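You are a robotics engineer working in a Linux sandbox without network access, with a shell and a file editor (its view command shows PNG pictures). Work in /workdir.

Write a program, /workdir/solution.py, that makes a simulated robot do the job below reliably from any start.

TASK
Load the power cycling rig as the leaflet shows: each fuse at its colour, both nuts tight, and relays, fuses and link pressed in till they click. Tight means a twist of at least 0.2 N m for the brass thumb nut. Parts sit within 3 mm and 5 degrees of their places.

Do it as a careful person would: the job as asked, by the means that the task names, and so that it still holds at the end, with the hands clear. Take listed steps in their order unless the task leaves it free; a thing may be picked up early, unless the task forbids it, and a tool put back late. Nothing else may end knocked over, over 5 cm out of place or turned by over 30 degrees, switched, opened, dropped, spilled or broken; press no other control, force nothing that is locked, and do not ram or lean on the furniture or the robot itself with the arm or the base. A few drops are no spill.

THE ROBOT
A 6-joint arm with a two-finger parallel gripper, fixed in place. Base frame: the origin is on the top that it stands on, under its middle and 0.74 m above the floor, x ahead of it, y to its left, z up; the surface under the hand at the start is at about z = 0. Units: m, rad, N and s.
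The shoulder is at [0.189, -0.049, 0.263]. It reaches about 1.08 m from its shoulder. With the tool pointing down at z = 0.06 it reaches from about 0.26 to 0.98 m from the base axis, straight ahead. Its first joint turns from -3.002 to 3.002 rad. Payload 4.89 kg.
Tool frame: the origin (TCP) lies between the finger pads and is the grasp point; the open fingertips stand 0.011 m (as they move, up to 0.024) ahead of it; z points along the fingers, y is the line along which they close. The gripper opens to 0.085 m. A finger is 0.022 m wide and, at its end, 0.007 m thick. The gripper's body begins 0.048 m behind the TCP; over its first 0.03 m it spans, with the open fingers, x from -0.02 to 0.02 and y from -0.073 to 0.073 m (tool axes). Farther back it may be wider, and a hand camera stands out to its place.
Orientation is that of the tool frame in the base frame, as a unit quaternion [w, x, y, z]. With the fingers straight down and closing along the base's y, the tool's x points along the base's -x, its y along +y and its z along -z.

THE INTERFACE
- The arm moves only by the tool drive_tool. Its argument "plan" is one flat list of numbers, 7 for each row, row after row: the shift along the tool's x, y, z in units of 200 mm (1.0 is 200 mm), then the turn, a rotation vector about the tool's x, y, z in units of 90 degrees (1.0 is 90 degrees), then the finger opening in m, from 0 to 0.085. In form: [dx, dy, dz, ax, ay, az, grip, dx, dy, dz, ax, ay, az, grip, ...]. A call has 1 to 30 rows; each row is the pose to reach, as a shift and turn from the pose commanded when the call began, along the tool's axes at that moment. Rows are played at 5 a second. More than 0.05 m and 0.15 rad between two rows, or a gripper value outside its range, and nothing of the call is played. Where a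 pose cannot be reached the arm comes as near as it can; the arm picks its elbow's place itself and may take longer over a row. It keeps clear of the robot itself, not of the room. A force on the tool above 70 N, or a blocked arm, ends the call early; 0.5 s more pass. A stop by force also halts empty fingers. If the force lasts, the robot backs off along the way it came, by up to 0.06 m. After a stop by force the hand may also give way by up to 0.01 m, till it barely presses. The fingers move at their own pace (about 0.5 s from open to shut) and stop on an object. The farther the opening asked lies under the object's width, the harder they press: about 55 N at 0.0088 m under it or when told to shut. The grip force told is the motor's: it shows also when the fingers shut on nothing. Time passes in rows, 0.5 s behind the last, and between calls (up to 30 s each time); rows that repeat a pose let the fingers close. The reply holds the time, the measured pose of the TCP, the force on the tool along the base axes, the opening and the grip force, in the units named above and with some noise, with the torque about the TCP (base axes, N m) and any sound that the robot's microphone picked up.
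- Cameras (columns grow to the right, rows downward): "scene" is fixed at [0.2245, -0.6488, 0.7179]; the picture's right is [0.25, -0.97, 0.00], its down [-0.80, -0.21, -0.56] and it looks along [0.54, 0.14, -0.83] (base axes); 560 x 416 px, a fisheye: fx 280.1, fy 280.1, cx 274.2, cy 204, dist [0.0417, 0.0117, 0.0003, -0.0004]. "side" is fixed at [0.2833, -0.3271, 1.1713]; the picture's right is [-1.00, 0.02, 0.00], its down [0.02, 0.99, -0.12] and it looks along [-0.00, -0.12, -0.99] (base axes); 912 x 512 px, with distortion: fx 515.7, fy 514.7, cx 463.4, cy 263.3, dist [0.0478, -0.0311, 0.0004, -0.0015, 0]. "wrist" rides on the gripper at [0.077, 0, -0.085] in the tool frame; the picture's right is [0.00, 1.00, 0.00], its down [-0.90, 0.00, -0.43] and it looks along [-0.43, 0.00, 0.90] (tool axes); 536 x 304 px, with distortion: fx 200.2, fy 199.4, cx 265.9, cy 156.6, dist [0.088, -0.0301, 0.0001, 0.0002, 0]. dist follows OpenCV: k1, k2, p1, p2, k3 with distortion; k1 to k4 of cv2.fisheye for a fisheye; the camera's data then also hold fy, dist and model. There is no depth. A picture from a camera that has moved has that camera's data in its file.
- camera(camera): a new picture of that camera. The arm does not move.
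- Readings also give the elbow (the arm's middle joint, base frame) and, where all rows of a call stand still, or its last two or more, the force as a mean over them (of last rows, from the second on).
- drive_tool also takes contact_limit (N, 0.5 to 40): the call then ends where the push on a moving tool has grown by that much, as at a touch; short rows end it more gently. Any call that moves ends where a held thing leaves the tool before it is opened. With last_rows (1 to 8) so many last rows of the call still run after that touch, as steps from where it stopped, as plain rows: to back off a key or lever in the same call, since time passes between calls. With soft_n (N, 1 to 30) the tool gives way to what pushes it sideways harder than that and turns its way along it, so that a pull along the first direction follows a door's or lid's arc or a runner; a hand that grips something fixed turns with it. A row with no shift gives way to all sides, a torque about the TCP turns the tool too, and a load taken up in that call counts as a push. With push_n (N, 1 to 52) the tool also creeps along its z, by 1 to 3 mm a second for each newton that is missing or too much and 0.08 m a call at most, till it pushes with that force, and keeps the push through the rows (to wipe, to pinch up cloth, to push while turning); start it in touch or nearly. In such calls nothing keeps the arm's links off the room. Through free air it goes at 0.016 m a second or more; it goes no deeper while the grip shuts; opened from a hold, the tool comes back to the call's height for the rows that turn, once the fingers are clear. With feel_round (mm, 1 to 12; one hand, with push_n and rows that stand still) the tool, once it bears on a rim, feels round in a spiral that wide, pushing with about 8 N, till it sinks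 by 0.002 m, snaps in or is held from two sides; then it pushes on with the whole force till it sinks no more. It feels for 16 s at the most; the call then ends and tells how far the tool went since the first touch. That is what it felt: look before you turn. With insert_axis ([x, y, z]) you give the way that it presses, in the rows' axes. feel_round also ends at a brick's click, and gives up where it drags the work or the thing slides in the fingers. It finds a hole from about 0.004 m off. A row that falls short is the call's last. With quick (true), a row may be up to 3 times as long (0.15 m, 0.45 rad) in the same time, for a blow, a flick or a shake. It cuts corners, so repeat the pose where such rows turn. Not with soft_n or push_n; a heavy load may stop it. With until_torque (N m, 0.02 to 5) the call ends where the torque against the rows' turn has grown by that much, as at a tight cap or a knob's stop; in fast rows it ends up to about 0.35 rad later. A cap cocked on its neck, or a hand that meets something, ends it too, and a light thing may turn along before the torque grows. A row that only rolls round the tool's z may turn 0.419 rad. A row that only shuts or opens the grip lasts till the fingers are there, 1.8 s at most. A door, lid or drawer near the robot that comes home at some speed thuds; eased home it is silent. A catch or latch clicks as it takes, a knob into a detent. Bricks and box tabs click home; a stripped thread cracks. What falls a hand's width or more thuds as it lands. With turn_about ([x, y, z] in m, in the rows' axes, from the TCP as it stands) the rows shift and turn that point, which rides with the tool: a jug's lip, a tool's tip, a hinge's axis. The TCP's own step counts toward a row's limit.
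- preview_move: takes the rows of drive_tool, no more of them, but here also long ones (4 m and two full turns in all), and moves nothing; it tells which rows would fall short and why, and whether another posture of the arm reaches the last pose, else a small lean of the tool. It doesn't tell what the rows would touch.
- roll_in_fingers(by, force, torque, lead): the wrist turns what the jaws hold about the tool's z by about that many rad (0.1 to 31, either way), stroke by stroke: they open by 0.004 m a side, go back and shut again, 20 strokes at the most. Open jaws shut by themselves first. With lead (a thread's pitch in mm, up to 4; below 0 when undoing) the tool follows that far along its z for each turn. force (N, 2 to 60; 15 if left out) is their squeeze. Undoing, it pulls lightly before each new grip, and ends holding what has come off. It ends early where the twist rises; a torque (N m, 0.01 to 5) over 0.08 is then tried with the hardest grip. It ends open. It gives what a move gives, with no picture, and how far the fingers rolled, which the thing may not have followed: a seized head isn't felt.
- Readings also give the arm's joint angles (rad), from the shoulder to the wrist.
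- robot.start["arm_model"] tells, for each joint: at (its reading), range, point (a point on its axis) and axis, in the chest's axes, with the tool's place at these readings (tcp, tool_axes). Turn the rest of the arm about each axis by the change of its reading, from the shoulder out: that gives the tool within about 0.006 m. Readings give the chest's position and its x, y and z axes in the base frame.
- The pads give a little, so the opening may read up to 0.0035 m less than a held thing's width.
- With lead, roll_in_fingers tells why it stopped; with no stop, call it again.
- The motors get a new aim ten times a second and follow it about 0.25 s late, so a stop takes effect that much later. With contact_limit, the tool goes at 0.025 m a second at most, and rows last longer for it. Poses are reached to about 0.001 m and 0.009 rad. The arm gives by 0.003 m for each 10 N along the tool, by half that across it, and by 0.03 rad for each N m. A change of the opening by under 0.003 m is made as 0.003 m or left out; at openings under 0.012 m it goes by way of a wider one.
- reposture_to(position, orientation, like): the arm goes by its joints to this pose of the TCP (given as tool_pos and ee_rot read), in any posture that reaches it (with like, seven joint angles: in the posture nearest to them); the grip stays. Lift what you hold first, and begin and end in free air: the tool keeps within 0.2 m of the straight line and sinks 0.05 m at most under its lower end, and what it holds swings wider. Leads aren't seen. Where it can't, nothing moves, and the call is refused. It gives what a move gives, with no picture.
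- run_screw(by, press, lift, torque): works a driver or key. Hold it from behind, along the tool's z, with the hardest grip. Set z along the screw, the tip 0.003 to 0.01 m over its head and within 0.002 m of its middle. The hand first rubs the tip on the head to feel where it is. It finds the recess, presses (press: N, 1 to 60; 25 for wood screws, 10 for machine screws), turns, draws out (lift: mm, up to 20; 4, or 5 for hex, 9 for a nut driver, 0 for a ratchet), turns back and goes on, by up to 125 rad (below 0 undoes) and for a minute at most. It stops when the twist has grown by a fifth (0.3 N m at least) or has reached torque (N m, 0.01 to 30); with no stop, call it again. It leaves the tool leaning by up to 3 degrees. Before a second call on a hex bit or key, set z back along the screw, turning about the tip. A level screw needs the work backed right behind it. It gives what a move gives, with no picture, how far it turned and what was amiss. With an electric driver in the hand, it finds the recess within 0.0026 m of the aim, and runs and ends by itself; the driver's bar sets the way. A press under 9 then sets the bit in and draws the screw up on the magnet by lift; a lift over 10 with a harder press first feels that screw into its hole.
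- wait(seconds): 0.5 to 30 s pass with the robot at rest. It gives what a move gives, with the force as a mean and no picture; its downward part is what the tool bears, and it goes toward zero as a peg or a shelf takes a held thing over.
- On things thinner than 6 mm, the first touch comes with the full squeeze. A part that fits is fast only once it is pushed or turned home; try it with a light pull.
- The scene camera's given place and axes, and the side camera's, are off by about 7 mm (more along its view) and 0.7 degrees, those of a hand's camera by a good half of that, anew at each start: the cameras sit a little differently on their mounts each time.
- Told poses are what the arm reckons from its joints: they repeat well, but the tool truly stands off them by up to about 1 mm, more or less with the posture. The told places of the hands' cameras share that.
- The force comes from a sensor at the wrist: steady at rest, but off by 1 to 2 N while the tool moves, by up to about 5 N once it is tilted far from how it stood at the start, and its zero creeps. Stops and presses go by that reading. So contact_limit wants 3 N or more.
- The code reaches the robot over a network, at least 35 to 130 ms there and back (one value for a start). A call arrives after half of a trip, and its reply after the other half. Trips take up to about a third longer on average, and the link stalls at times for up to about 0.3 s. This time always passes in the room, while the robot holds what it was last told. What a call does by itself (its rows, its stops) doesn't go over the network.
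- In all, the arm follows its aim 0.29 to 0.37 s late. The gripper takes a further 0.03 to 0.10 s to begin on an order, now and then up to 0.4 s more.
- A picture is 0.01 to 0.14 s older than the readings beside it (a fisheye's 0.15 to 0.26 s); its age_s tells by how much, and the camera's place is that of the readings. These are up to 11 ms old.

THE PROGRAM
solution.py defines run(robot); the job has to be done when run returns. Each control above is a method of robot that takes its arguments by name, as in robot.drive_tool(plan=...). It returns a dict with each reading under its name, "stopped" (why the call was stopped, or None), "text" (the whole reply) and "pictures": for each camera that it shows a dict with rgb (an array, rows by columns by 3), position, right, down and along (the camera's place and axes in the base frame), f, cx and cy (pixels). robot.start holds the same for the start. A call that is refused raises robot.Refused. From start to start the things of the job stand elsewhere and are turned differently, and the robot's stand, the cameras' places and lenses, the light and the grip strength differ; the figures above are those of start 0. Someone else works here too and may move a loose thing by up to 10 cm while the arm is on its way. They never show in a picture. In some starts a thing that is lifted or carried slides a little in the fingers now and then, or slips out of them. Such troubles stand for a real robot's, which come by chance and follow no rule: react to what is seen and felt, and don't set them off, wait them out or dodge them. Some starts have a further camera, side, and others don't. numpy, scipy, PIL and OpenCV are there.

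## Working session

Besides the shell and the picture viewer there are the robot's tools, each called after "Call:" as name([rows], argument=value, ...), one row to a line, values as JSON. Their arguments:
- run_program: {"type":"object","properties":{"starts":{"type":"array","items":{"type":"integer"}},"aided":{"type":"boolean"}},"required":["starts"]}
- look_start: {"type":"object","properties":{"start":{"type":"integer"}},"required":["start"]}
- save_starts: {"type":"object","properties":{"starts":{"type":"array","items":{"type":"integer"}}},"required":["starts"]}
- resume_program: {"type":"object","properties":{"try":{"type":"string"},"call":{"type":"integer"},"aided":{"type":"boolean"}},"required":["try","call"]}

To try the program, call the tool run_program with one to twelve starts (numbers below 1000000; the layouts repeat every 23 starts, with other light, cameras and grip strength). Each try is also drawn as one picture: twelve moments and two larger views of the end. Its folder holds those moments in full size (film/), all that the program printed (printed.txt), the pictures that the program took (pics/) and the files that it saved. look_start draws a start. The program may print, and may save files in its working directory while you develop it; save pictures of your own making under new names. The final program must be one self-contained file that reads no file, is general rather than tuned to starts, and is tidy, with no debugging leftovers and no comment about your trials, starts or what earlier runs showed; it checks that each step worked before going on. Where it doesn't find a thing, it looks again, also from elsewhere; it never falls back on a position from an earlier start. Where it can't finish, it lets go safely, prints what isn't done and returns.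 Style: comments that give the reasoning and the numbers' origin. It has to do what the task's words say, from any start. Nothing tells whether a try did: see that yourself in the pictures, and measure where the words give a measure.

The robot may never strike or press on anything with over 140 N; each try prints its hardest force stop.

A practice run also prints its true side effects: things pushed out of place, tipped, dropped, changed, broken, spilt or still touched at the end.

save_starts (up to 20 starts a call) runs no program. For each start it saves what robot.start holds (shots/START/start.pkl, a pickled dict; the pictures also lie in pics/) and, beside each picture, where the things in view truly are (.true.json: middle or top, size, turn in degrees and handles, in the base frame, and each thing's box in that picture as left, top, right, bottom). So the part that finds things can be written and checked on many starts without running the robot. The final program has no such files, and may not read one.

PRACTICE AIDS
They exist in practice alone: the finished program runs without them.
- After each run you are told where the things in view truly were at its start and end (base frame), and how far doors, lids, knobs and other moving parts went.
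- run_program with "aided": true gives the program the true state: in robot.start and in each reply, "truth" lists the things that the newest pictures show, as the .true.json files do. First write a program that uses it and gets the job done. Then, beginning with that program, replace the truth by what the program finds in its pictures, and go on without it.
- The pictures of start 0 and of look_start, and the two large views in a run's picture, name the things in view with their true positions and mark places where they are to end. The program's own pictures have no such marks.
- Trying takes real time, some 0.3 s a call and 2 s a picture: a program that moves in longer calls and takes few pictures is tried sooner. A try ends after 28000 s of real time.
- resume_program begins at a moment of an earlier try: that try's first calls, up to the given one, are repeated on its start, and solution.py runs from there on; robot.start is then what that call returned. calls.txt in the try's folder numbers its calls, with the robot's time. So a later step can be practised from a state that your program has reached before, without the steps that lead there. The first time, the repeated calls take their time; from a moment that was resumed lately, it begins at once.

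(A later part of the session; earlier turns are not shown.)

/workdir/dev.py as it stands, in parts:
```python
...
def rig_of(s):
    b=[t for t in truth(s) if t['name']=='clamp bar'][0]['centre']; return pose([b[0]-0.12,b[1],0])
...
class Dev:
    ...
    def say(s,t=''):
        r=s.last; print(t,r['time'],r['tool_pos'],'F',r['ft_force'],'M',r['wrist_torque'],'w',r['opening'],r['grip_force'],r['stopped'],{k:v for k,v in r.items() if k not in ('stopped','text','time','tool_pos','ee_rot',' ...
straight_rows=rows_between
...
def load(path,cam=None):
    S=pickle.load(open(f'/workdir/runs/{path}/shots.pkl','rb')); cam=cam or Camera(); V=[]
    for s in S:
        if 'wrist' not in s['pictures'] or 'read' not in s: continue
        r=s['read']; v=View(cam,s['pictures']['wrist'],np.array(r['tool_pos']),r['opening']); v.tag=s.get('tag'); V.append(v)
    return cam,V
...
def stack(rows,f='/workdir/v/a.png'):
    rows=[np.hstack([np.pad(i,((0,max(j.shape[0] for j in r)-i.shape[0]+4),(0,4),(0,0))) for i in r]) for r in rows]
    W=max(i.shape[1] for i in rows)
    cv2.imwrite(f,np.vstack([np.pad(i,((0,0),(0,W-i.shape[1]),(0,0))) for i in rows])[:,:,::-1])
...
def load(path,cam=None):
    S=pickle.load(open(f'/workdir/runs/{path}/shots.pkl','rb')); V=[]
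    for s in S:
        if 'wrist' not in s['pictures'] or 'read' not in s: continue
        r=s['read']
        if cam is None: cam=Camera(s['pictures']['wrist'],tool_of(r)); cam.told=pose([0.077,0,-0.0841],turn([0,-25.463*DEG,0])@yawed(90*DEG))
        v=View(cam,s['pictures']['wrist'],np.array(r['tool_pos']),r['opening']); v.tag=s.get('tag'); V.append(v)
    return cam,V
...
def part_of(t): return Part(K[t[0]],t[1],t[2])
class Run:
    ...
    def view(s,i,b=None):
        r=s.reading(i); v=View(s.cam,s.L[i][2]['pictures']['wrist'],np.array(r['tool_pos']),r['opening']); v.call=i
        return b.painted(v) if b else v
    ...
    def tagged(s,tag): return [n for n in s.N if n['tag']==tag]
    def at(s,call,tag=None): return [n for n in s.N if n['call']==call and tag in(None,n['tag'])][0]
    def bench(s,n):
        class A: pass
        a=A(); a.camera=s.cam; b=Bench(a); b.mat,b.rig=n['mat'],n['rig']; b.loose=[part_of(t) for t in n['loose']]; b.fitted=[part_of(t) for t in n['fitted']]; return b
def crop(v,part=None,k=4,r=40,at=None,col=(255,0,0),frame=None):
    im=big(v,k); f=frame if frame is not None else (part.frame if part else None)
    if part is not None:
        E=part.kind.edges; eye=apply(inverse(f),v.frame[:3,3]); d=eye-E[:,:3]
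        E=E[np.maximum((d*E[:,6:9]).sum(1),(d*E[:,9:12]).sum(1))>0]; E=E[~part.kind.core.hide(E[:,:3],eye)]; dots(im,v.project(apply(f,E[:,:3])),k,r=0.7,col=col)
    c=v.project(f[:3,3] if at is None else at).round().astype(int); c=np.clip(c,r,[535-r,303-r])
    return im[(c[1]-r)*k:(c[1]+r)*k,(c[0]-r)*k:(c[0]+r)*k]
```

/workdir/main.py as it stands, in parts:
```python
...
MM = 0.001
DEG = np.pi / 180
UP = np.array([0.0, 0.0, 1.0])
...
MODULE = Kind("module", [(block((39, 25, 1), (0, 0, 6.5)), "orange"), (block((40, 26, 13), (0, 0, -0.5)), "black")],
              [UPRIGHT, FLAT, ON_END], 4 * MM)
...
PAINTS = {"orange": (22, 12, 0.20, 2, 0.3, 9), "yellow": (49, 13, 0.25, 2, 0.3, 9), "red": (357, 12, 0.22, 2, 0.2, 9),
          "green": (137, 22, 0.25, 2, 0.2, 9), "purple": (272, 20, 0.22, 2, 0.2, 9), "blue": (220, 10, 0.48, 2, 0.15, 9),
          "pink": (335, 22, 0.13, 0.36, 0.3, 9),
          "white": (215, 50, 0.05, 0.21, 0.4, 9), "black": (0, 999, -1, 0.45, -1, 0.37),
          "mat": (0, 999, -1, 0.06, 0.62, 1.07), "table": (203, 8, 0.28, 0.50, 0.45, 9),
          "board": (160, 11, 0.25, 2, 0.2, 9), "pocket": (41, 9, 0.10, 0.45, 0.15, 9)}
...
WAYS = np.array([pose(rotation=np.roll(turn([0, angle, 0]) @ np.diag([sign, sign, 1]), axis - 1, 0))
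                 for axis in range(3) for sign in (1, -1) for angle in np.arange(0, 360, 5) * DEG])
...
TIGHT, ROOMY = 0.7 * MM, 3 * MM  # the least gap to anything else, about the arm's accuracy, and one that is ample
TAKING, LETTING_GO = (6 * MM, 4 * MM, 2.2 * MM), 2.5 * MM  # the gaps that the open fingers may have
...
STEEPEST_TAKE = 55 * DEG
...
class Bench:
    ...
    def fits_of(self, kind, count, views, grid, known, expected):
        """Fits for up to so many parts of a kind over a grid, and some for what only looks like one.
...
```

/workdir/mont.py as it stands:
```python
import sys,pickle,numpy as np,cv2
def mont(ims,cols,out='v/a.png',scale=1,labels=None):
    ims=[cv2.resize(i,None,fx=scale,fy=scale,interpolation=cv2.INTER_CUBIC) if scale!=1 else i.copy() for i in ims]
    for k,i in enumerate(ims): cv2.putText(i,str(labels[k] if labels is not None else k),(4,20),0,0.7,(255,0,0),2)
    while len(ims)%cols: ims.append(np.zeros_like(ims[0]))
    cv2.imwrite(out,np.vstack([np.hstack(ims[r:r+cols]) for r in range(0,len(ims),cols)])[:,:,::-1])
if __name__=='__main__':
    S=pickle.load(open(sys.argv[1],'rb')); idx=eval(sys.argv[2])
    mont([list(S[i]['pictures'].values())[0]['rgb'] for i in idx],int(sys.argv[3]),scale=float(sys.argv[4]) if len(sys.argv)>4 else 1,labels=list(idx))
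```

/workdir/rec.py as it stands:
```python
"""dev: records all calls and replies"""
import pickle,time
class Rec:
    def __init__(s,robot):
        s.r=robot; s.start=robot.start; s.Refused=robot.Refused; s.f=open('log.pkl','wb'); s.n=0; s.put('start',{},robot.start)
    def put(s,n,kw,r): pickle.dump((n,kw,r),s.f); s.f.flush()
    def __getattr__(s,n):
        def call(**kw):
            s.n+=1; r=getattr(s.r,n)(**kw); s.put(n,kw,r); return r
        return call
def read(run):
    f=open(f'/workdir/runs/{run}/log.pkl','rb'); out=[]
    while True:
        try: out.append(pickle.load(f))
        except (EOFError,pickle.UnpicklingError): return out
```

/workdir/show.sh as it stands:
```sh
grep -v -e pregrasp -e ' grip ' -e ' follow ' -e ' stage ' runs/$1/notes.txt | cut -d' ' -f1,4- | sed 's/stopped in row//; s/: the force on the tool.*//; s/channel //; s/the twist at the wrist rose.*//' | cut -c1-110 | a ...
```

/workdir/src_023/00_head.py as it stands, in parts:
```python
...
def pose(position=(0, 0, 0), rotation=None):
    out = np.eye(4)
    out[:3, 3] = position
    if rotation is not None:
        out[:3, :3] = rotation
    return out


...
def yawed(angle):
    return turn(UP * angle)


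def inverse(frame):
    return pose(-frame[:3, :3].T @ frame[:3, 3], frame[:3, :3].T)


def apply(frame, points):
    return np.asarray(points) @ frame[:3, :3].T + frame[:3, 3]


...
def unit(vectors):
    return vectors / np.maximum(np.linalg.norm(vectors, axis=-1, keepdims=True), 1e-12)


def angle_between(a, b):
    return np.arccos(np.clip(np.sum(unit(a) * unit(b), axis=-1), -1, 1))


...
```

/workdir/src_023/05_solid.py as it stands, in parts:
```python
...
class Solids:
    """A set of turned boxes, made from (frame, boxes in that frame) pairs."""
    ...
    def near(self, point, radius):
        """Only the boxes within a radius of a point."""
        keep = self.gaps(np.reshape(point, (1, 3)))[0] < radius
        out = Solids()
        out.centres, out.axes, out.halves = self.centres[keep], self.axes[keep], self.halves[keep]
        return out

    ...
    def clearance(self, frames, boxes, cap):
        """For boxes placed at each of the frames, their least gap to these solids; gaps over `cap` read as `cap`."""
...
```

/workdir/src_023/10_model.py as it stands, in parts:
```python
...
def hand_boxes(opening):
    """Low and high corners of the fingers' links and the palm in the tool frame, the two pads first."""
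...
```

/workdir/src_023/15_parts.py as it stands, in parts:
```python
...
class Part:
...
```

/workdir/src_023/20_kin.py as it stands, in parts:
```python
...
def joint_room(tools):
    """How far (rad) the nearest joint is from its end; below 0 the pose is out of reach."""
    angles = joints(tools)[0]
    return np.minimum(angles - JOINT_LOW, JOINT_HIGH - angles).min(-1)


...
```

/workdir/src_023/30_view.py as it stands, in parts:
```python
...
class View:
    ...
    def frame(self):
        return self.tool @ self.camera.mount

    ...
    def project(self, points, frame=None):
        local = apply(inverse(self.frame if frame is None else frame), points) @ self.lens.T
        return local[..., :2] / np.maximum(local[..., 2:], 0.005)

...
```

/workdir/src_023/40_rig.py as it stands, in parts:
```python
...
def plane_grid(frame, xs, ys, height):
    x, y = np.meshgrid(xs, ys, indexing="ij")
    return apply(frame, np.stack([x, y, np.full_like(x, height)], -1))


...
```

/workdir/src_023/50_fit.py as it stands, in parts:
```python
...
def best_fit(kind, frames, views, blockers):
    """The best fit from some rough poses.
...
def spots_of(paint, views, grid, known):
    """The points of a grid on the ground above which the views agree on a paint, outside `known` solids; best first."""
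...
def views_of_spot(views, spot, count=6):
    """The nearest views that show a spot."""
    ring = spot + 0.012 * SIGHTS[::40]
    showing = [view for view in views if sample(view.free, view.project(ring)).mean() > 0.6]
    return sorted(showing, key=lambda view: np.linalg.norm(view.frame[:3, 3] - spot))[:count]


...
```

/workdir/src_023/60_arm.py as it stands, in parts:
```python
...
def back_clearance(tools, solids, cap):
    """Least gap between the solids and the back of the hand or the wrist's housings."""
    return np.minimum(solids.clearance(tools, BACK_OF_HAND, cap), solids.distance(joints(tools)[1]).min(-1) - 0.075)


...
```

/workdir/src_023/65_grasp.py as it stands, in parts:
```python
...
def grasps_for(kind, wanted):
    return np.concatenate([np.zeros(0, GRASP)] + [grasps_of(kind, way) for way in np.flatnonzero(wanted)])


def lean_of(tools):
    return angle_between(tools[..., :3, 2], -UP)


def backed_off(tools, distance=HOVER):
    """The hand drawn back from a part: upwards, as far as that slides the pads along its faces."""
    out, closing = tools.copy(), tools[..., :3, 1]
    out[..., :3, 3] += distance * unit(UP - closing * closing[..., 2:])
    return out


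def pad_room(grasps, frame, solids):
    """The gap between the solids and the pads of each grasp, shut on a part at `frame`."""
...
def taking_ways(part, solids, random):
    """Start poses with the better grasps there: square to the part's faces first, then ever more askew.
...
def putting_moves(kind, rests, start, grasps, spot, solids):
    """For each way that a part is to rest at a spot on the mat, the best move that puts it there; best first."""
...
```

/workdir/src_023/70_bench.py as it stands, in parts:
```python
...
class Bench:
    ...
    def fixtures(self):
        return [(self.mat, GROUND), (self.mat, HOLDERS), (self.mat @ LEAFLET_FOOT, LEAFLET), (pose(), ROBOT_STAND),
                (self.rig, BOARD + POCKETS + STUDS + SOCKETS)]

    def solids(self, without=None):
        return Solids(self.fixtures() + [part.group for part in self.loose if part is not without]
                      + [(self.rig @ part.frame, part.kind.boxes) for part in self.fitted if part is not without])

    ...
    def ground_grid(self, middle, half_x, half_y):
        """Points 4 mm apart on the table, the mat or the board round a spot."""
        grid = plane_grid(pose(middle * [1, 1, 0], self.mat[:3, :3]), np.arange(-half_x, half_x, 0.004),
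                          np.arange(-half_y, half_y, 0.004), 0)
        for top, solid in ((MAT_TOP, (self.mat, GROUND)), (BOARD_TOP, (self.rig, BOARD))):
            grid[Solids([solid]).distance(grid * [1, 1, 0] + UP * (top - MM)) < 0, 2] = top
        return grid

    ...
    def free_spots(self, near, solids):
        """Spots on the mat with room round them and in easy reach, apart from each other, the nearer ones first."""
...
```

View /workdir/v/a.png

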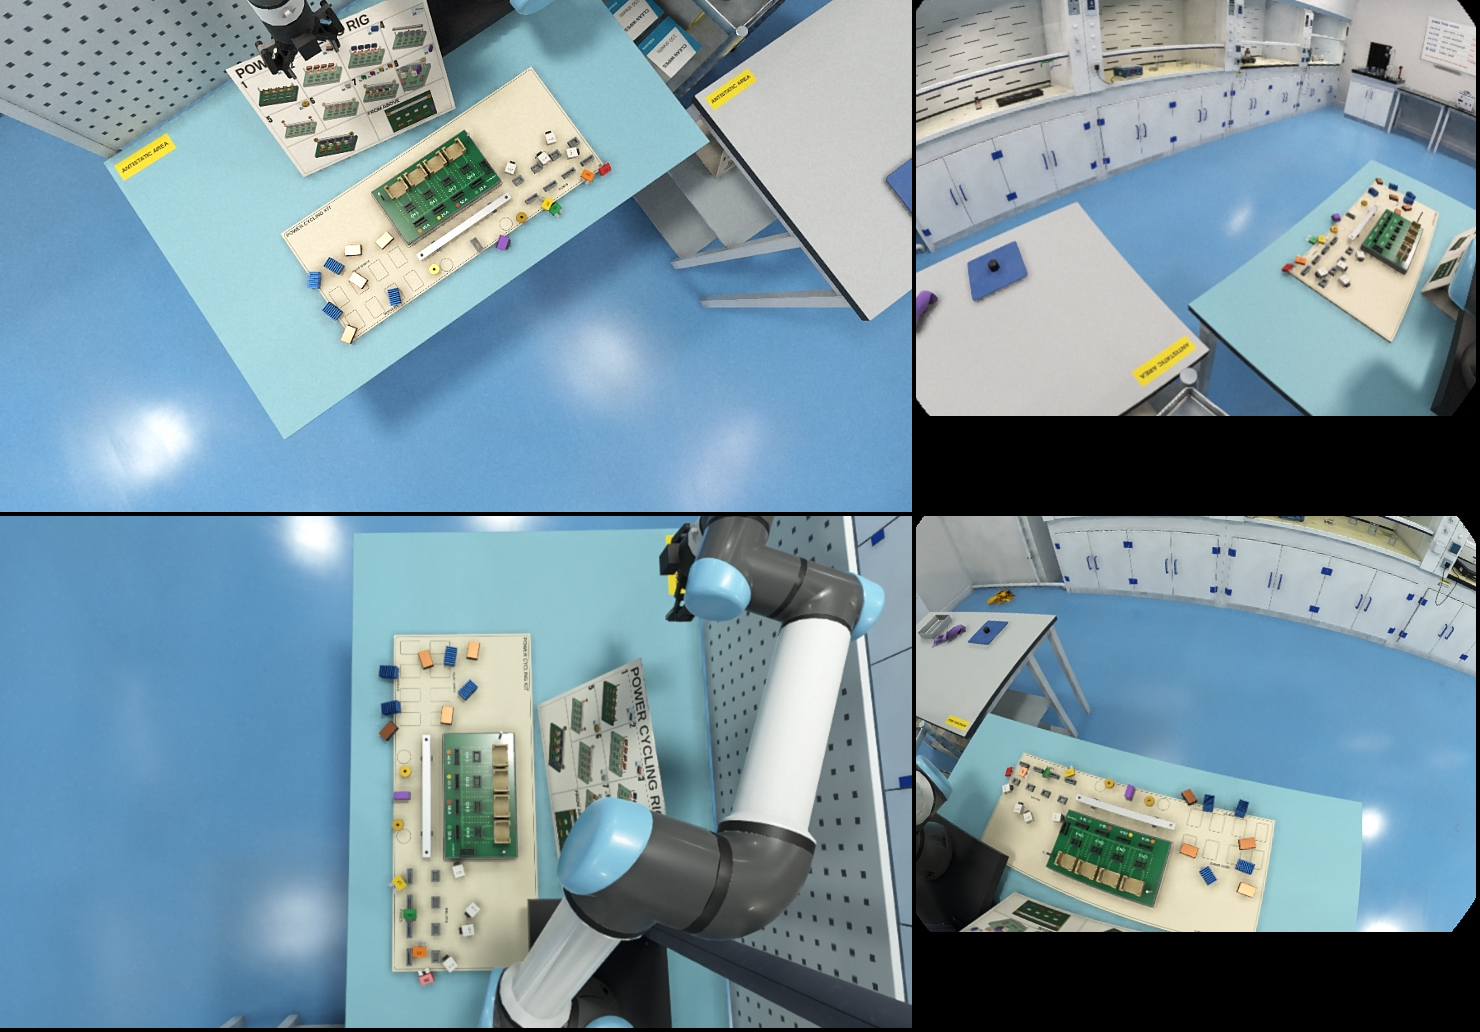

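```bash
cd /workdir && cat > t55.py <<'E'
from dev import *
import json
def ray(s,uv):
    j=json.load(open(f'shots/{s}/pics/000_side.json'))
    Kc=np.array([[j.get('fx',j.get('f')),0,j['cx']],[0,j['fy'],j['cy']],[0,0,1]])
    x,y=cv2.undistortPoints(np.array([[uv]],float),Kc,np.array(j['dist']))[0,0]
    return np.array(j['position']),x*np.array(j['right'])+y*np.array(j['down'])+np.array(j['along'])
def onz(s,uv,z=0): o,d=ray(s,uv); return o+d*(z-o[2])/d[2]
for s,a,b,t in ((13,(305,176),(455,107),(226,70)),(0,(540,187),(560,320),(640,143))):
    A,B=onz(s,a,.005),onz(s,b,.005); e=unit(B-A); o,d=ray(s,t); T=o+d*((A-o)@e)/(d@e); r=rig_of(s)[:3,3]
    print(s,A-r,B-r,T-r,'width',np.linalg.norm(B-A),'len',np.linalg.norm(T-A),'lean',angle_between(T-A,UP)/DEG,'yaw',np.arctan2(e[0],e[1])/DEG)
from PIL import Image
rows=[[]]
for s in range(23):
    f=f'shots/{s}/pics/000_side'
    if not os.path.exists(f+'.png'): continue
    im=np.array(Image.open(f+'.png').convert('RGB')); j=json.load(open(f+'.json')); Kc=np.array([[j.get('fx',j.get('f')),0,j['cx']],[0,j['fy'],j['cy']],[0,0,1]])
    G=plane_grid(rig_of(s),np.arange(-0.55,-0.05,0.002),np.arange(-0.45,0.45,0.002),0); Rm=np.array([j['right'],j['down'],j['along']])
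    uv=cv2.projectPoints(((G-j['position'])@Rm.T).reshape(-1,3),np.zeros(3),np.zeros(3),Kc,np.array(j['dist']))[0].reshape(*G.shape[:2],2).astype(np.float32)
    o=cv2.remap(im,uv,None,cv2.INTER_LINEAR); cv2.putText(o,str(s),(5,20),0,0.7,(255,0,0),2); o[int((0.55-0.132)/0.002),::4]=(255,0,0)
    if len(rows[-1])==3: rows.append([])
    rows[-1].append(o)
stack(rows)
E
python3 t55.py
```

```text
13 [-0.2262 -0.2604  0.005 ] [-0.1606  0.1543  0.005 ] [-0.3686 -0.2378  0.2757] width 0.41984591078635886 len 0.30672636911634354 lean 28.04630382474953 yaw 8.982973305969827
0 [-0.1436 -0.2062  0.005 ] [-0.1778  0.1014  0.005 ] [-0.296  -0.2232  0.238 ] width 0.3094863029970396 len 0.2789683836715575 lean 33.36111137495327 yaw -6.358012208514093
```

View /workdir/v/a.png

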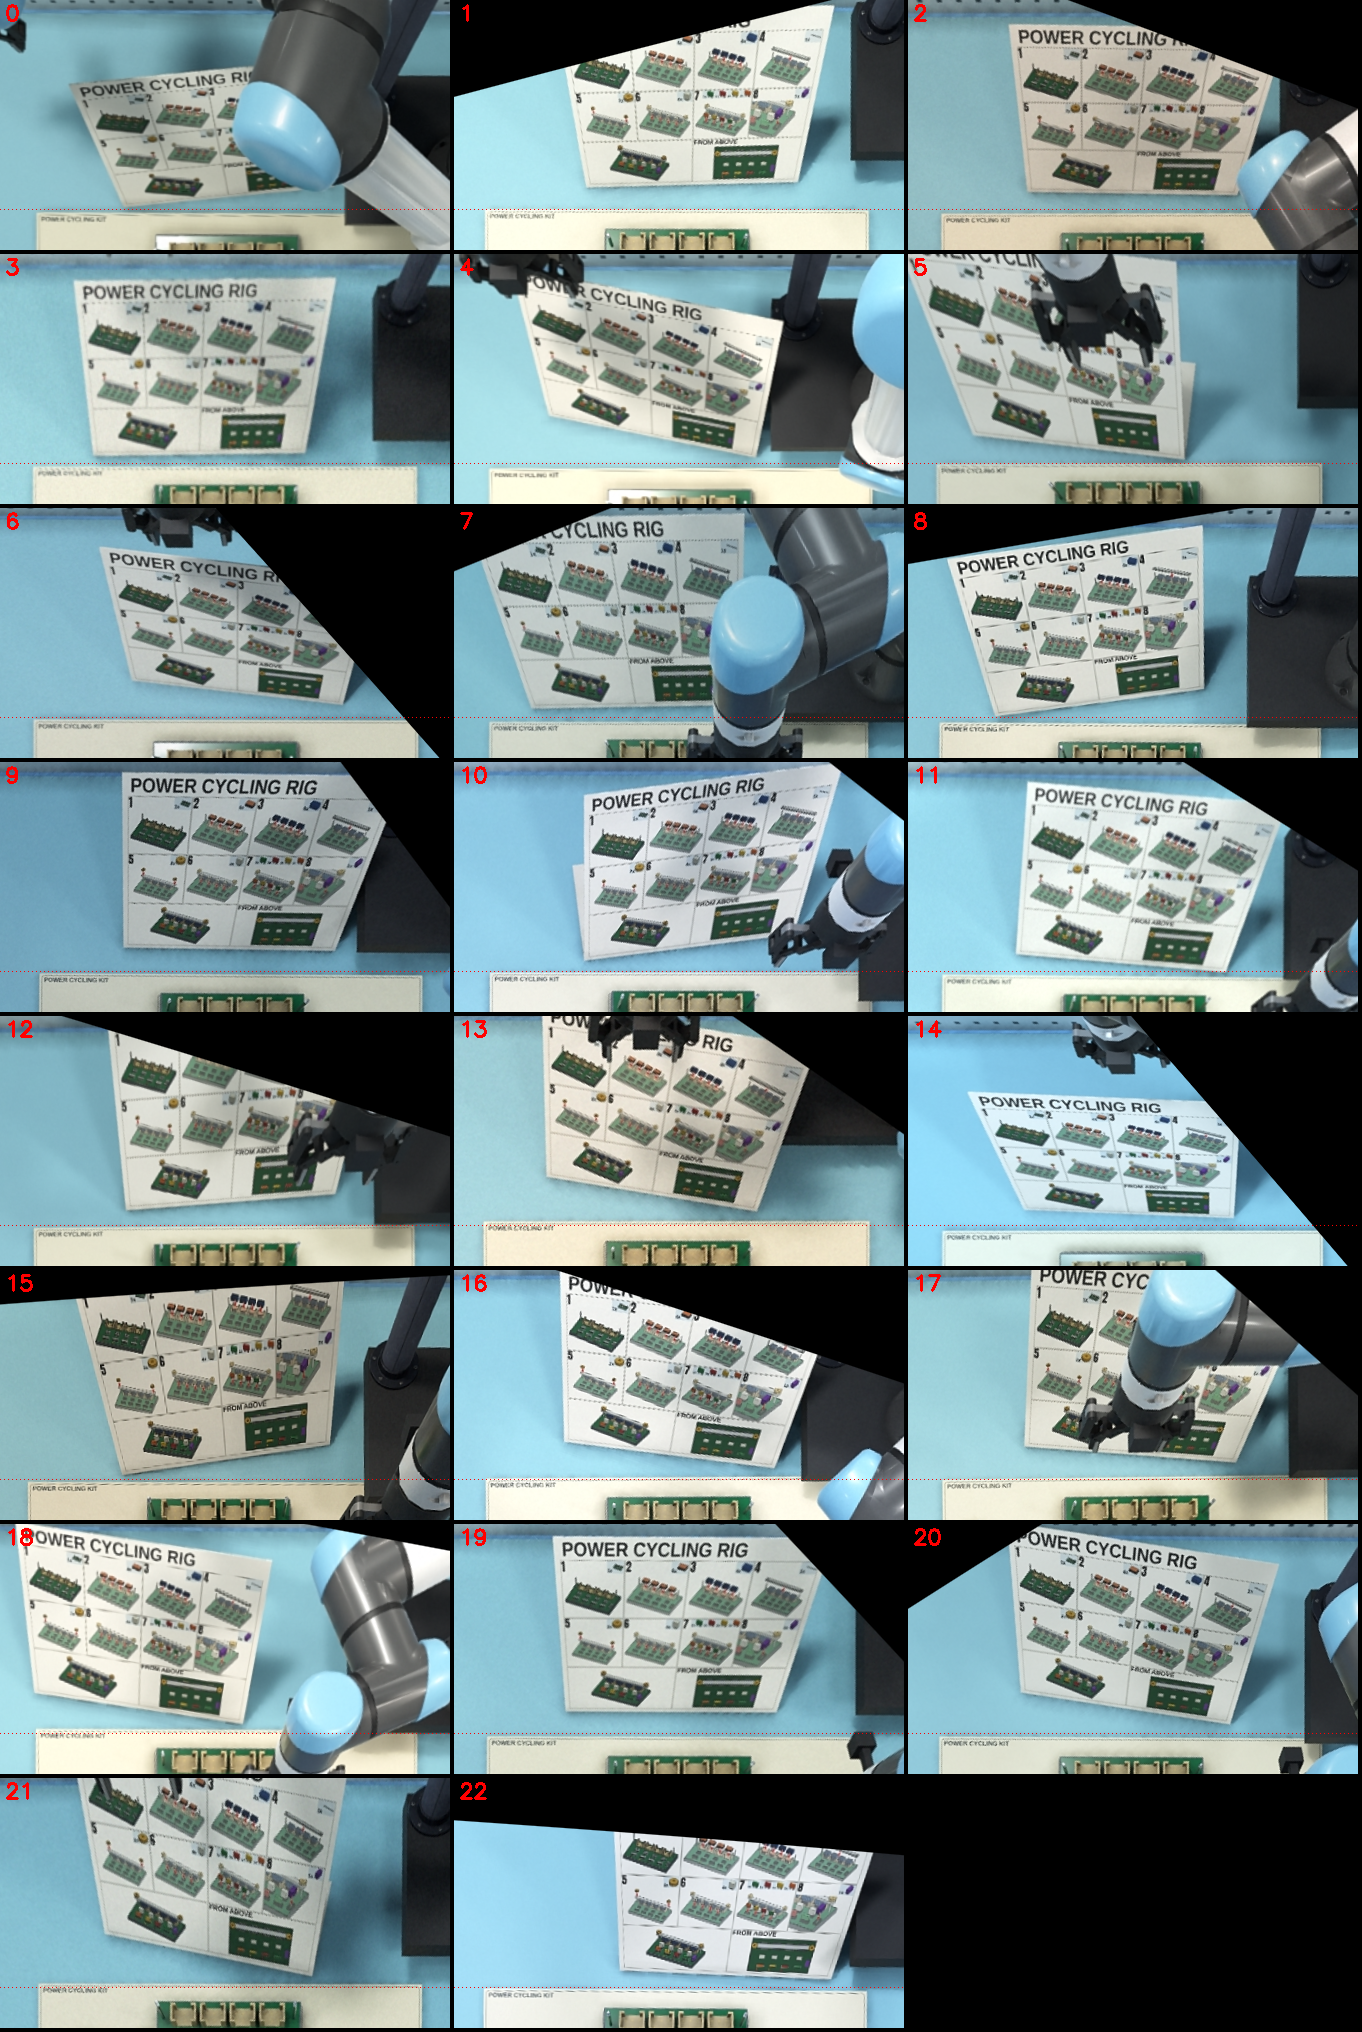

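```bash
cd /workdir; bash show.sh 023_start62 640 1000 | cut -c1-250; cat > t56.py <<'E'
from dev import *
R=Run('023_start62'); ns=[n for n in R.tagged('close') if n['args'][0]=='orange fuse']
rows=[]
for n in ns[:2]+ns[-1:]:
    p=part_of(n['keep'][0]); print(n['call'],n['args'],(inverse(n['rig'])@p.frame).round(3))
    rows.append([crop(R.view(c),p,k=4,r=45) for _,c in n['keep'][1]])
stack(rows)
E
python3 t56.py
```

```text
 | 641 move 4's relay 18.4 25.6 65 | 644 hover 0.656 [0.2 0.0 0.1] [-0.0 1.8 0.0] | 653 pressed 0.501 snap
664 inspect 1's relay 0.962 [0.2 -0.4 -0.1] 0.377
664 inspect 2's relay 1.04 [-0.1 -0.3 0.0] 0.522
664 inspect 3's relay 1.06 [-0.1 -0.2 0.0] 0.587
664 inspect 4's relay 1.09 [-0.5 -0.3 0.1] 1.03
673 close red fuse 1.14 [203.4 339.6 8.9] 79.7 | 681 move 3's red fuse 14.6 20.8 65 | 684 hover 0.699 [-0.1 0.0 -0.1] [0.1 0.1 -0.1] | 692 pressed 0.0785 snap
703 close yellow fuse 1.16 [193.5 163.6 12.2] 90.1 | 711 move 2's yellow fuse 13 25.1 65 | 714 hover 0.672 [0.0 -0.0 0.0] [0.0 1.0 -0.0] | 721 pressed 0.0271 snap
732 close green fuse 0.987 [208.2 250.9 8.4] 88.3 | 741 move 4's green fuse 11.6 27.6 65 | 744 hover 0.696 [0.0 0.0 0.0] [0.0 0.0 -0.1] | 751 pressed 0.566 snap
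762 close orange fuse 1.17 [139.6 327.4 19.7] 90.1
762 TROUBLE the hand can't take the orange fuse 
819 survey 2 18
828 inspect 2's yellow fuse 1.12 [-0.0 -0.1 0.1] 0.393
828 inspect 3's red fuse 1.09 [-0.0 -0.7 0.1] 0.535
828 inspect 4's green fuse 0.877 [-0.2 -0.1 0.3] 0.659
837 close orange fuse 1.1 [139.5 326.6 19.8] 89.6
837 TROUBLE the hand can't take the orange fuse 
884 survey 2 18
893 close orange fuse 1.15 [139.0 326.9 19.8] 89.5
893 TROUBLE the hand can't take the orange fuse 
949 survey 2 18
958 close orange fuse 1.09 [138.8 327.2 19.3] 89.6
958 TROUBLE the hand can't take the orange fuse 
762 ('orange fuse', np.float64(1.1700479440365035), array([139.6209, 327.4289,  19.7238]), np.float64(90.05680698365309)) [[-0.842 -0.539 -0.015  0.14 ]
 [-0.013 -0.007  1.     0.327]
 [-0.54   0.842 -0.001  0.02 ]
 [ 0.     0.     0.     1.   ]]
837 ('orange fuse', np.float64(1.102722323981223), array([139.4638, 326.6413,  19.7711]), np.float64(89.56117233810897)) [[-0.848 -0.529 -0.022  0.139]
 [-0.015 -0.018  1.     0.327]
 [-0.529  0.848  0.008  0.02 ]
 [ 0.     0.     0.     1.   ]]
1504 ('orange fuse', np.float64(1.1046420583806473), array([139.0882, 327.1657,  19.5078]), np.float64(89.37312022594493)) [[-0.839 -0.544 -0.025  0.139]
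 [-0.015 -0.023  1.     0.327]
 [-0.545  0.839  0.011  0.02 ]
 [ 0.     0.     0.     1.   ]]
```

View /workdir/v/a.png

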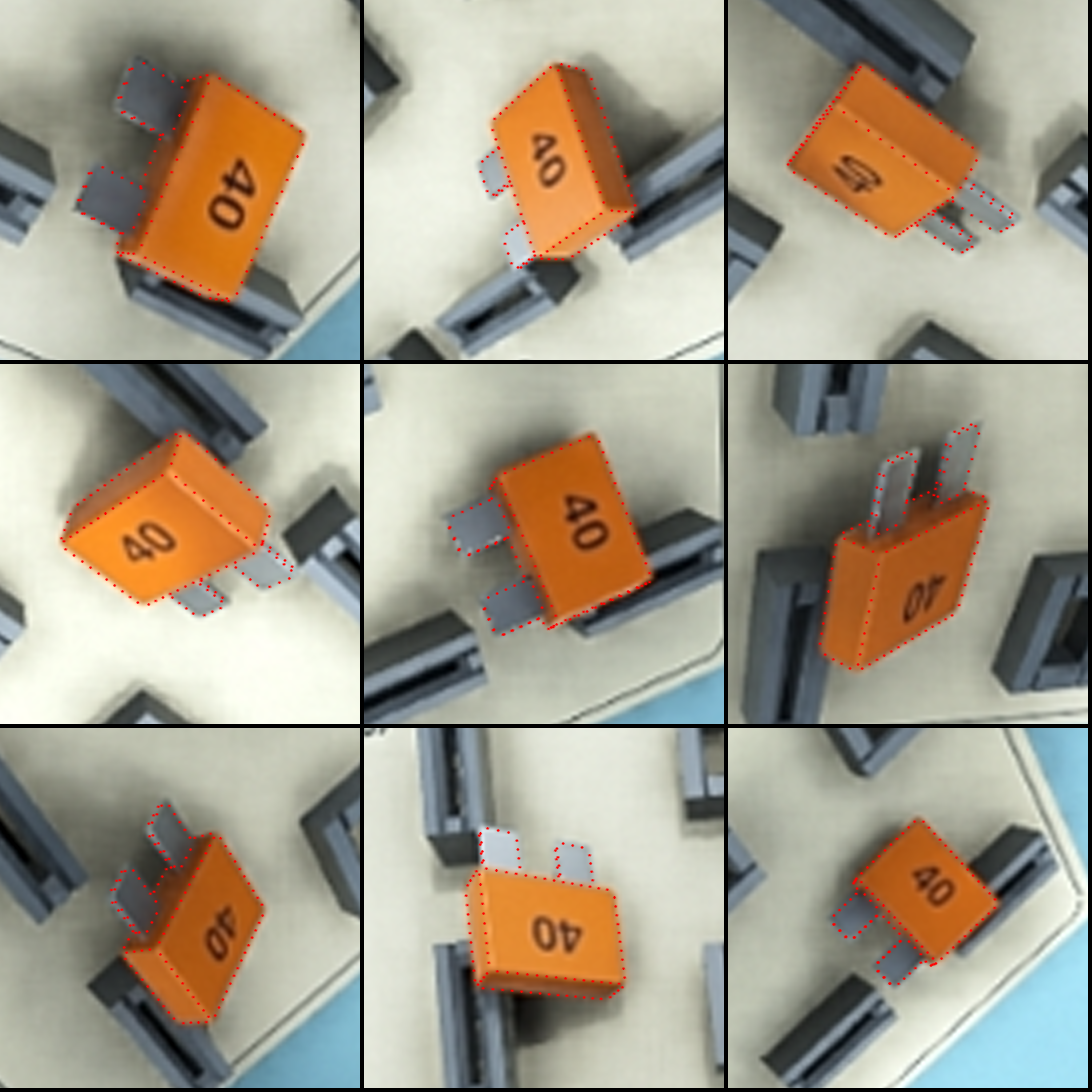

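```bash
cd /workdir && cat > t57.py <<'E'
from dev import *
R=Run('023_start62'); n=R.at(762,'close'); b=R.bench(n)
p=[p for p in b.loose if p.kind.name=='orange fuse'][0]; S=b.solids(p); print([(q.kind.name,apply(inverse(b.rig),q.frame[:3,3])/MM) for q in b.loose])
start=p.frame; g=grasps_for(p.kind,lean_of(start@WAYS)<STEEPEST_TAKE); near=S.near(start[:3,3],0.15)
for w in np.unique(g['width']):
    t=g[g['width']==w]; tools=start@t['tool']; pad=pad_room(t,start,near); jr=np.minimum(joint_room(tools),joint_room(backed_off(tools)))
    op=np.array([near.clearance(tools,hand_boxes(w+2*pl),ROOMY) for pl in TAKING]).max(0); bk=back_clearance(tools,S,0.02)
    print('w',w,len(t),'pad',(pad>TIGHT).sum(),'joint',(jr>0.03).sum(),'open',(op>TIGHT).sum(),'back',(bk>3*TIGHT).sum(),'pad&open',((pad>TIGHT)&(op>TIGHT)).sum(),'all',((pad>TIGHT)&(op>TIGHT)&(jr>0.03)&(bk>3*TIGHT)).sum())
for start,G in taking_ways(p,S,b.random):
    print(len(G),G['worth'].max(),np.unique(G['width']),[len(putting_moves(p.kind,p.kind.rests,start,G,spot,S)) for spot in b.free_spots(p.frame[:3,3],S)])
E
python3 t57.py
```

```text
[('link', array([172.843 ,   0.4785,  23.9015])), ('orange fuse', array([139.6209, 327.4289,  19.7238]))]
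w 0.029 18530 pad 444 joint 3044 open 24 back 11790 pad&open 24 all 0
w 0.032 15028 pad 1080 joint 8502 open 1584 back 13928 pad&open 1054 all 635
635 13.275837893418206 [0.032] [0, 0, 0, 0]
622 13.24066051764253 [0.032] [0, 0, 0, 0]
414 12.738371243316708 [0.032] [0, 0, 0, 0]
172 12.150569387048726 [0.032] [0, 0, 0, 0]
118 11.324529959308006 [0.032] [0, 0, 0, 0]
82 11.826890524778749 [0.032] [0, 0, 0, 0]
164 9.80413430160022 [0.032] [0, 0, 0, 0]
56 5.351692742239943 [0.032] [0, 0, 0, 0]
18 9.20934239505436 [0.009 0.032] [0, 0, 0, 0]
142 6.70249604198751 [0.029] [8, 10, 5, 4]
1209 11.735732907268666 [0.029 0.032] [12, 12, 12, 12]
127 5.905910254351913 [0.029 0.032] [12, 12, 5, 6]
51 5.467004121926732 [0.029] [8, 8, 2, 4]
779 10.79387853271632 [0.029 0.032] [12, 12, 12, 12]
```

```bash
cd /workdir && bash show.sh 023_start65 0 480 | cut -c1-220; cat > t58.py <<'E'
from dev import *
R=Run('023_start65'); ns=R.tagged('survey')
P=np.array([0.211,-0.756,0.015]); rows=[]
for n in ns[-2:]:
    V=[R.view(c) for _,c in n['keep']]; V=views_of_spot(V,P); print(n['call'],len(V),[(l[0],apply(inverse(n['rig']),l[1][:3,3]).round(3),round(l[2],2)) for l in n['loose'] if l[0]=='module'])
    rows.append([crop(v,None,k=3,r=40,at=P) for v in V])
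stack(rows)
E
python3 t58.py
```

```text
50 survey 20 0
60 close module 1.17 [3.9 -277.0 14.4] 0.274 | 68 move 1's module 22 4.94 5 | 69 DROP 8 13 [248.7 -626.2 142.9]
70 TROUBLE there is no part in the fingers 
127 survey 20 0
136 close module 0.708 [-19.4 -41.7 44.1] 87.2 | 144 move None 10.4 52.2 35
159 close module 1.17 [143.2 -207.2 14.6] 1.12 | 167 move 1's module 21.9 6.1 5 | 170 hover 0.219 [-0.0 0.1 -0.0] [-0.0 -0.0 0.1]
179 TROUBLE there is no part in the fingers 
227 survey 20 0
237 close module 1.16 [-45.5 -83.9 42.7] 2.16
246 close module 1.07 [166.2 -386.6 13.1] 19.2 | 255 move None 14.9 35.8 55
270 close module 1.16 [-36.3 -254.5 15.0] 0.695 | 278 move 2's module 22.1 5.62 5 | 281 hover 0.601 [-0.1 0.0 -0.1] [0.0 0.0 -0.0] | 287 pressed 0.286 
299 close module 1.21 [-80.4 -195.1 14.7] 0.45 | 307 move None 18.5 20 20
321 close module 1.16 [-81.3 -194.4 14.4] 1.3 | 329 move 3's module 16.7 15.8 15 | 330 DROP 5 16 [228.2 -660.3 137.7]
331 TROUBLE there is no part in the fingers 
388 survey 17 2
398 inspect 2's module 1.11 [0.5 -0.4 -0.2] 2.17
407 close module 1.09 [200.0 -310.4 12.7] 20 | 416 move None 17.9 12.7 30 | 417 DROP 6 12 [461.0 -745.9 99.3]
418 TROUBLE there is no part in the fingers 
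466 survey 17 2
475 close module 1.15 [171.3 -223.4 14.3] 1.07
883 6 []
929 5 []
```

View /workdir/v/a.png

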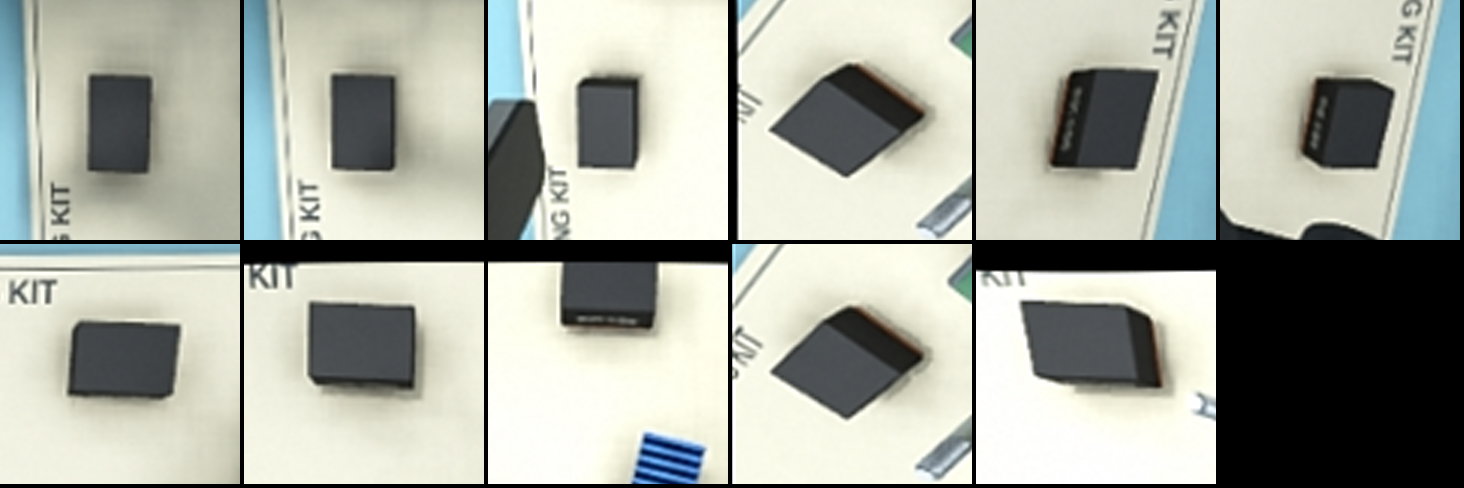

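```bash
cd /workdir && cat src/45_paint.py; cat > t58.py <<'E'
from dev import *
R=Run('023_start65'); ns=R.tagged('survey')
P=np.array([0.211,-0.756,0.015])
for n in ns[-2:]:
    b=R.bench(n); b.colours=['orange','yellow','red','green']
    V=[R.view(c,b) for _,c in n['keep']]
    grid=b.ground_grid(apply(b.mat,[0.07,0,0]),0.32,0.64)
    known=[Part(p.kind,b.rig@p.frame) for p in b.fitted]
    print(MODULE.wide_paints)
    sp=spots_of('black',V,grid,Solids([p.group for p in known])); print(len(sp),[(k,np.linalg.norm((s-P)[:2]).round(3)) for k,s in enumerate(sp) if np.linalg.norm((s-P)[:2])<0.04]); print((apply(inverse(b.rig),sp[:12])/MM).round())
    sh=views_of_spot(V,P); f=best_fit(MODULE,[pose(P,yawed(-92*DEG)@UPSIDE_DOWN)],sh,Solids(b.fixtures()).near(P,0.2)); print(f.merit,f.frame[:3,3])
    for v in sh: c=v.project(P+UP*0.007).round().astype(int); print(v.rgb[c[1],c[0]],{k:round(float(m[c[1],c[0]]),2) for k,m in v.maps.items() if k in('black','white')})
E
python3 t58.py
```

```text
# ---------------------------------------------------------------- telling paints apart

# Hue (middle and half width, degrees), then ranges of saturation and brightness, with the mat taken as white.
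# Measured on the parts. Copper is "orange" and brass "yellow"; against the cream mat, white looks faintly blue.
PAINTS = {"orange": (22, 12, 0.20, 2, 0.3, 9), "yellow": (49, 13, 0.25, 2, 0.3, 9), "red": (357, 12, 0.22, 2, 0.2, 9),
          "green": (137, 22, 0.25, 2, 0.2, 9), "purple": (272, 20, 0.22, 2, 0.2, 9), "blue": (220, 10, 0.48, 2, 0.15, 9),
          "pink": (335, 22, 0.13, 0.36, 0.3, 9),
          "white": (215, 50, 0.05, 0.21, 0.4, 9), "black": (0, 999, -1, 0.45, -1, 0.37),
          "mat": (0, 999, -1, 0.06, 0.62, 1.07), "table": (203, 8, 0.28, 0.50, 0.45, 9),
          "board": (160, 11, 0.25, 2, 0.2, 9), "pocket": (41, 9, 0.10, 0.45, 0.15, 9)}
CLIPPED = 250  # a channel over this has lost its hue


def mat_colour(views, mat):
    """The mat's colour in the pictures: the middle of its lighter half, beside the board."""
    points = plane_grid(mat, np.arange(-110, 190, 6) * MM, np.r_[-370:-170:6, 170:370:6] * MM, MAT_TOP).reshape(-1, 3)
    colours = np.concatenate([sample(view.rgb, view.project(points))[sample(view.free, view.project(points)) > 0]
                              for view in views])
    colours = colours[colours.max(1) < CLIPPED]
    return np.median(colours[colours.sum(1) > np.median(colours.sum(1))], 0)


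def within(values, low, high, soft):
    return np.clip(np.minimum(values - low, high - values) / soft + 0.5, 0, 1)


def paint_shares(rgb, white):
    """For each paint, how surely (0 to 1) each pixel has it."""
    relative = (rgb / white).astype(np.float32)
    relative[..., 2] *= 1 + 0.035 * within(relative[..., 1], -1, 0.9, 0.2)  # the mat's shade is that much warmer
    hue, saturation, brightness = np.moveaxis(cv2.cvtColor(relative, cv2.COLOR_RGB2HSV), -1, 0)
    shares = {name: within((hue - middle + 180) % 360 - 180, -half, half, 6)
              * within(saturation, pale, deep, 0.03 + 0.3 * max(pale, 0)) * within(brightness, dark, light, 0.15)
              for name, (middle, half, pale, deep, dark, light) in PAINTS.items()}
    # An overexposed spot may be the mat as well as something white.
    burnt = within(rgb[..., 0], CLIPPED, 999, 6) * (saturation < 0.2)
    shares["mat"] *= (1 - burnt) * within(relative[..., 2] - relative[..., 0], -1, 0.025 * brightness, 0.03)
    shares["white"] += burnt * (0.4 - shares["white"])
    return shares


def paint_maps(view, mat, rig):
    """For each paint, what each pixel says for a part's face of that paint showing there: from 1 down to -1.

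    Bare mat, table or board speaks against it. Glare hardly does, nor anything else, which may stand in front."""
    shares = paint_shares(cv2.GaussianBlur(view.rgb, (0, 0), 0.7), view.camera.white)
    holders, board = view.outline_of(mat, HOLDERS, 3), view.outline_of(rig, BOARD + POCKETS + STUDS, 3)
    dull = view.rgb[..., 0] < 0.85 * view.camera.white[0]
    # The holders and the rig have paints of their own that would pass for a part's.
    shares["white"] *= 1 - holders * dull
    shares["black"] *= 1 - np.maximum(holders, view.outline_of(rig, SOCKETS, 3))
    shares["green"] *= 1 - board * shares["board"]
    for paint in ("yellow", "orange"):
        shares[paint] *= 1 - board * shares["pocket"]
    bare = np.max([shares["mat"] * (1 - np.maximum(holders, board)), shares["table"], shares["board"] * board], 0)
    return {paint: (cv2.GaussianBlur(1.2 * shares[paint] - 0.2 - 0.8 * bare, (0, 0), 1.0) * view.free).astype(np.float16)
            for paint in {paint for kind in KIT for paint in kind.paints}}


def dot_colours(views, rig):
    """The colour of each channel's dot: the order of the fuses' colours that suits the views best."""
    colours = np.array([sample(view.rgb, view.project(apply(rig, COLOUR_DOTS))) for view in views])
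    shares = paint_shares(colours + 1, views[0].camera.white)
    return max(itertools.permutations(FUSES),
               key=lambda order: sum(shares[colour][:, k].sum() for k, colour in enumerate(order)))
['orange', 'black']
34 [(0, np.float64(0.012)), (1, np.float64(0.008))]
[[ -83. -203.    8.]
 [ -83. -223.    8.]
 [-181.  465.   -0.]
 [ -38.   56.   45.]
 [-195. -115.   -0.]
 [-181.  393.   -0.]
 [-191.  -95.   -0.]
 [-207. -151.   -0.]
 [-250.  341.   -0.]
 [-181.  585.   -0.]
 [-182.   93.   -0.]
 [-182.   45.   -0.]]
1.0626373134676967 [ 0.2102 -0.7563  0.0158]
[64.0148 68.0721 70.1534] {'black': 0.7, 'white': -0.14}
[69.1596 72.0604 75.142 ] {'black': 0.53, 'white': 0.03}
[79.6859 84.562  87.1079] {'black': 0.05, 'white': 0.51}
[77.1516 81.1516 83.8925] {'black': 0.22, 'white': 0.34}
[55.2733 58.2733 61.3261] {'black': 1.0, 'white': -0.2}
[49.7329 51.7948 54.5974] {'black': 1.0, 'white': -0.2}
['orange', 'black']
14 [(1, np.float64(0.016))]
[[ -42.   56.   46.]
 [ -83. -200.    8.]
 [-178.   44.   -0.]
 [-194.   52.   -0.]
 [  63.  636.   -0.]
 [ 119.  636.   -0.]
 [ -39.  -56.   46.]
 [ -42.    0.   46.]
 [  46.  184.    8.]
 [ 171.  636.   -0.]
 [  30.  272.    8.]
 [ -38.  108.   32.]]
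0.9566072111949434 [ 0.2103 -0.7563  0.0152]
[66.0096 70.2709 72.4574] {'black': 0.62, 'white': -0.06}
[74.8414 78.6798 81.5754] {'black': 0.28, 'white': 0.28}
[68.9565 73.2418 76.5939] {'black': 0.45, 'white': 0.1}
[76.9014 81.889  84.9798] {'black': 0.15, 'white': 0.41}
[80.9157 84.9594 87.9662] {'black': 0.03, 'white': 0.53}
```

```bash
cd /workdir && export OMP_NUM_THREADS=1 OPENBLAS_NUM_THREADS=1; cat > t58.py <<'E'
from dev import *
import main
R=Run('023_start65'); ns=R.tagged('survey')
P=np.array([0.211,-0.756,0.015])
print(R.cam.white)
for lim in (0.37,0.42,0.47,0.52):
  main.PAINTS['black']=(0, 999, -1, 0.45, -1, lim)
  for n in ns[-3:]:
    b=R.bench(n); b.colours=['orange','yellow','red','green']
    V=[R.view(c,b) for _,c in n['keep']]
    grid=b.ground_grid(apply(b.mat,[0.07,0,0]),0.32,0.64)
    known=[Part(p.kind,b.rig@p.frame) for p in b.fitted]
    F=b.fits_of(MODULE,1,V,grid,known,())
    print(lim,n['call'],[(round(f.merit,2),int(np.linalg.norm(f.frame[:3,3]-P)/MM),round(f.frame[2,2],1)) for f in sorted(F,key=lambda f:-f.merit)[:4]],flush=True)
E
python3 t58.py
```

```text
[235.1026 235.1431 218.615 ]
0.37 828 [(np.float64(1.08), 139, np.float64(1.0)), (np.float64(0.92), 250, np.float64(1.0)), (np.float64(0.92), 194, np.float64(1.0)), (np.float64(0.34), 562, np.float64(0.8))]
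0.37 883 [(np.float64(1.11), 139, np.float64(1.0)), (np.float64(1.01), 247, np.float64(1.0)), (np.float64(0.79), 193, np.float64(1.0)), (np.float64(0.36), 563, np.float64(1.0))]
0.37 929 [(np.float64(1.08), 139, np.float64(1.0)), (np.float64(0.93), 247, np.float64(1.0)), (np.float64(0.84), 194, np.float64(1.0)), (np.float64(0.28), 560, np.float64(1.0))]
0.42 828 [(np.float64(1.09), 139, np.float64(1.0)), (np.float64(0.92), 194, np.float64(1.0)), (np.float64(0.91), 247, np.float64(1.0)), (np.float64(0.36), 562, np.float64(0.6))]
0.42 883 [(np.float64(1.02), 247, np.float64(1.0)), (np.float64(0.9), 141, np.float64(1.0)), (np.float64(0.8), 193, np.float64(1.0)), (np.float64(0.41), 563, np.float64(1.0))]
0.42 929 [(np.float64(1.09), 139, np.float64(1.0)), (np.float64(0.95), 247, np.float64(1.0)), (np.float64(0.84), 142, np.float64(1.0)), (np.float64(0.37), 561, np.float64(0.8))]
0.47 828 [(np.float64(1.06), 139, np.float64(1.0)), (np.float64(0.92), 194, np.float64(1.0)), (np.float64(0.82), 249, np.float64(1.0)), (np.float64(0.33), 287, np.float64(0.1))]
0.47 883 [(np.float64(1.12), 139, np.float64(1.0)), (np.float64(1.03), 247, np.float64(1.0)), (np.float64(0.8), 191, np.float64(1.0)), (np.float64(0.46), 563, np.float64(1.0))]
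0.47 929 [(np.float64(1.11), 139, np.float64(1.0)), (np.float64(1.02), 247, np.float64(1.0)), (np.float64(0.85), 194, np.float64(1.0)), (np.float64(0.38), 563, np.float64(0.7))]
0.52 828 [(np.float64(0.96), 247, np.float64(1.0)), (np.float64(0.94), 194, np.float64(1.0)), (np.float64(0.82), 140, np.float64(1.0)), (np.float64(0.39), 561, np.float64(0.7))]
0.52 883 [(np.float64(1.12), 139, np.float64(1.0)), (np.float64(1.04), 247, np.float64(1.0)), (np.float64(0.61), 186, np.float64(0.9)), (np.float64(0.42), 563, np.float64(0.5))]
0.52 929 [(np.float64(1.09), 139, np.float64(1.0)), (np.float64(0.94), 247, np.float64(1.0)), (np.float64(0.83), 194, np.float64(1.0)), (np.float64(0.36), 563, np.float64(0.7))]
```

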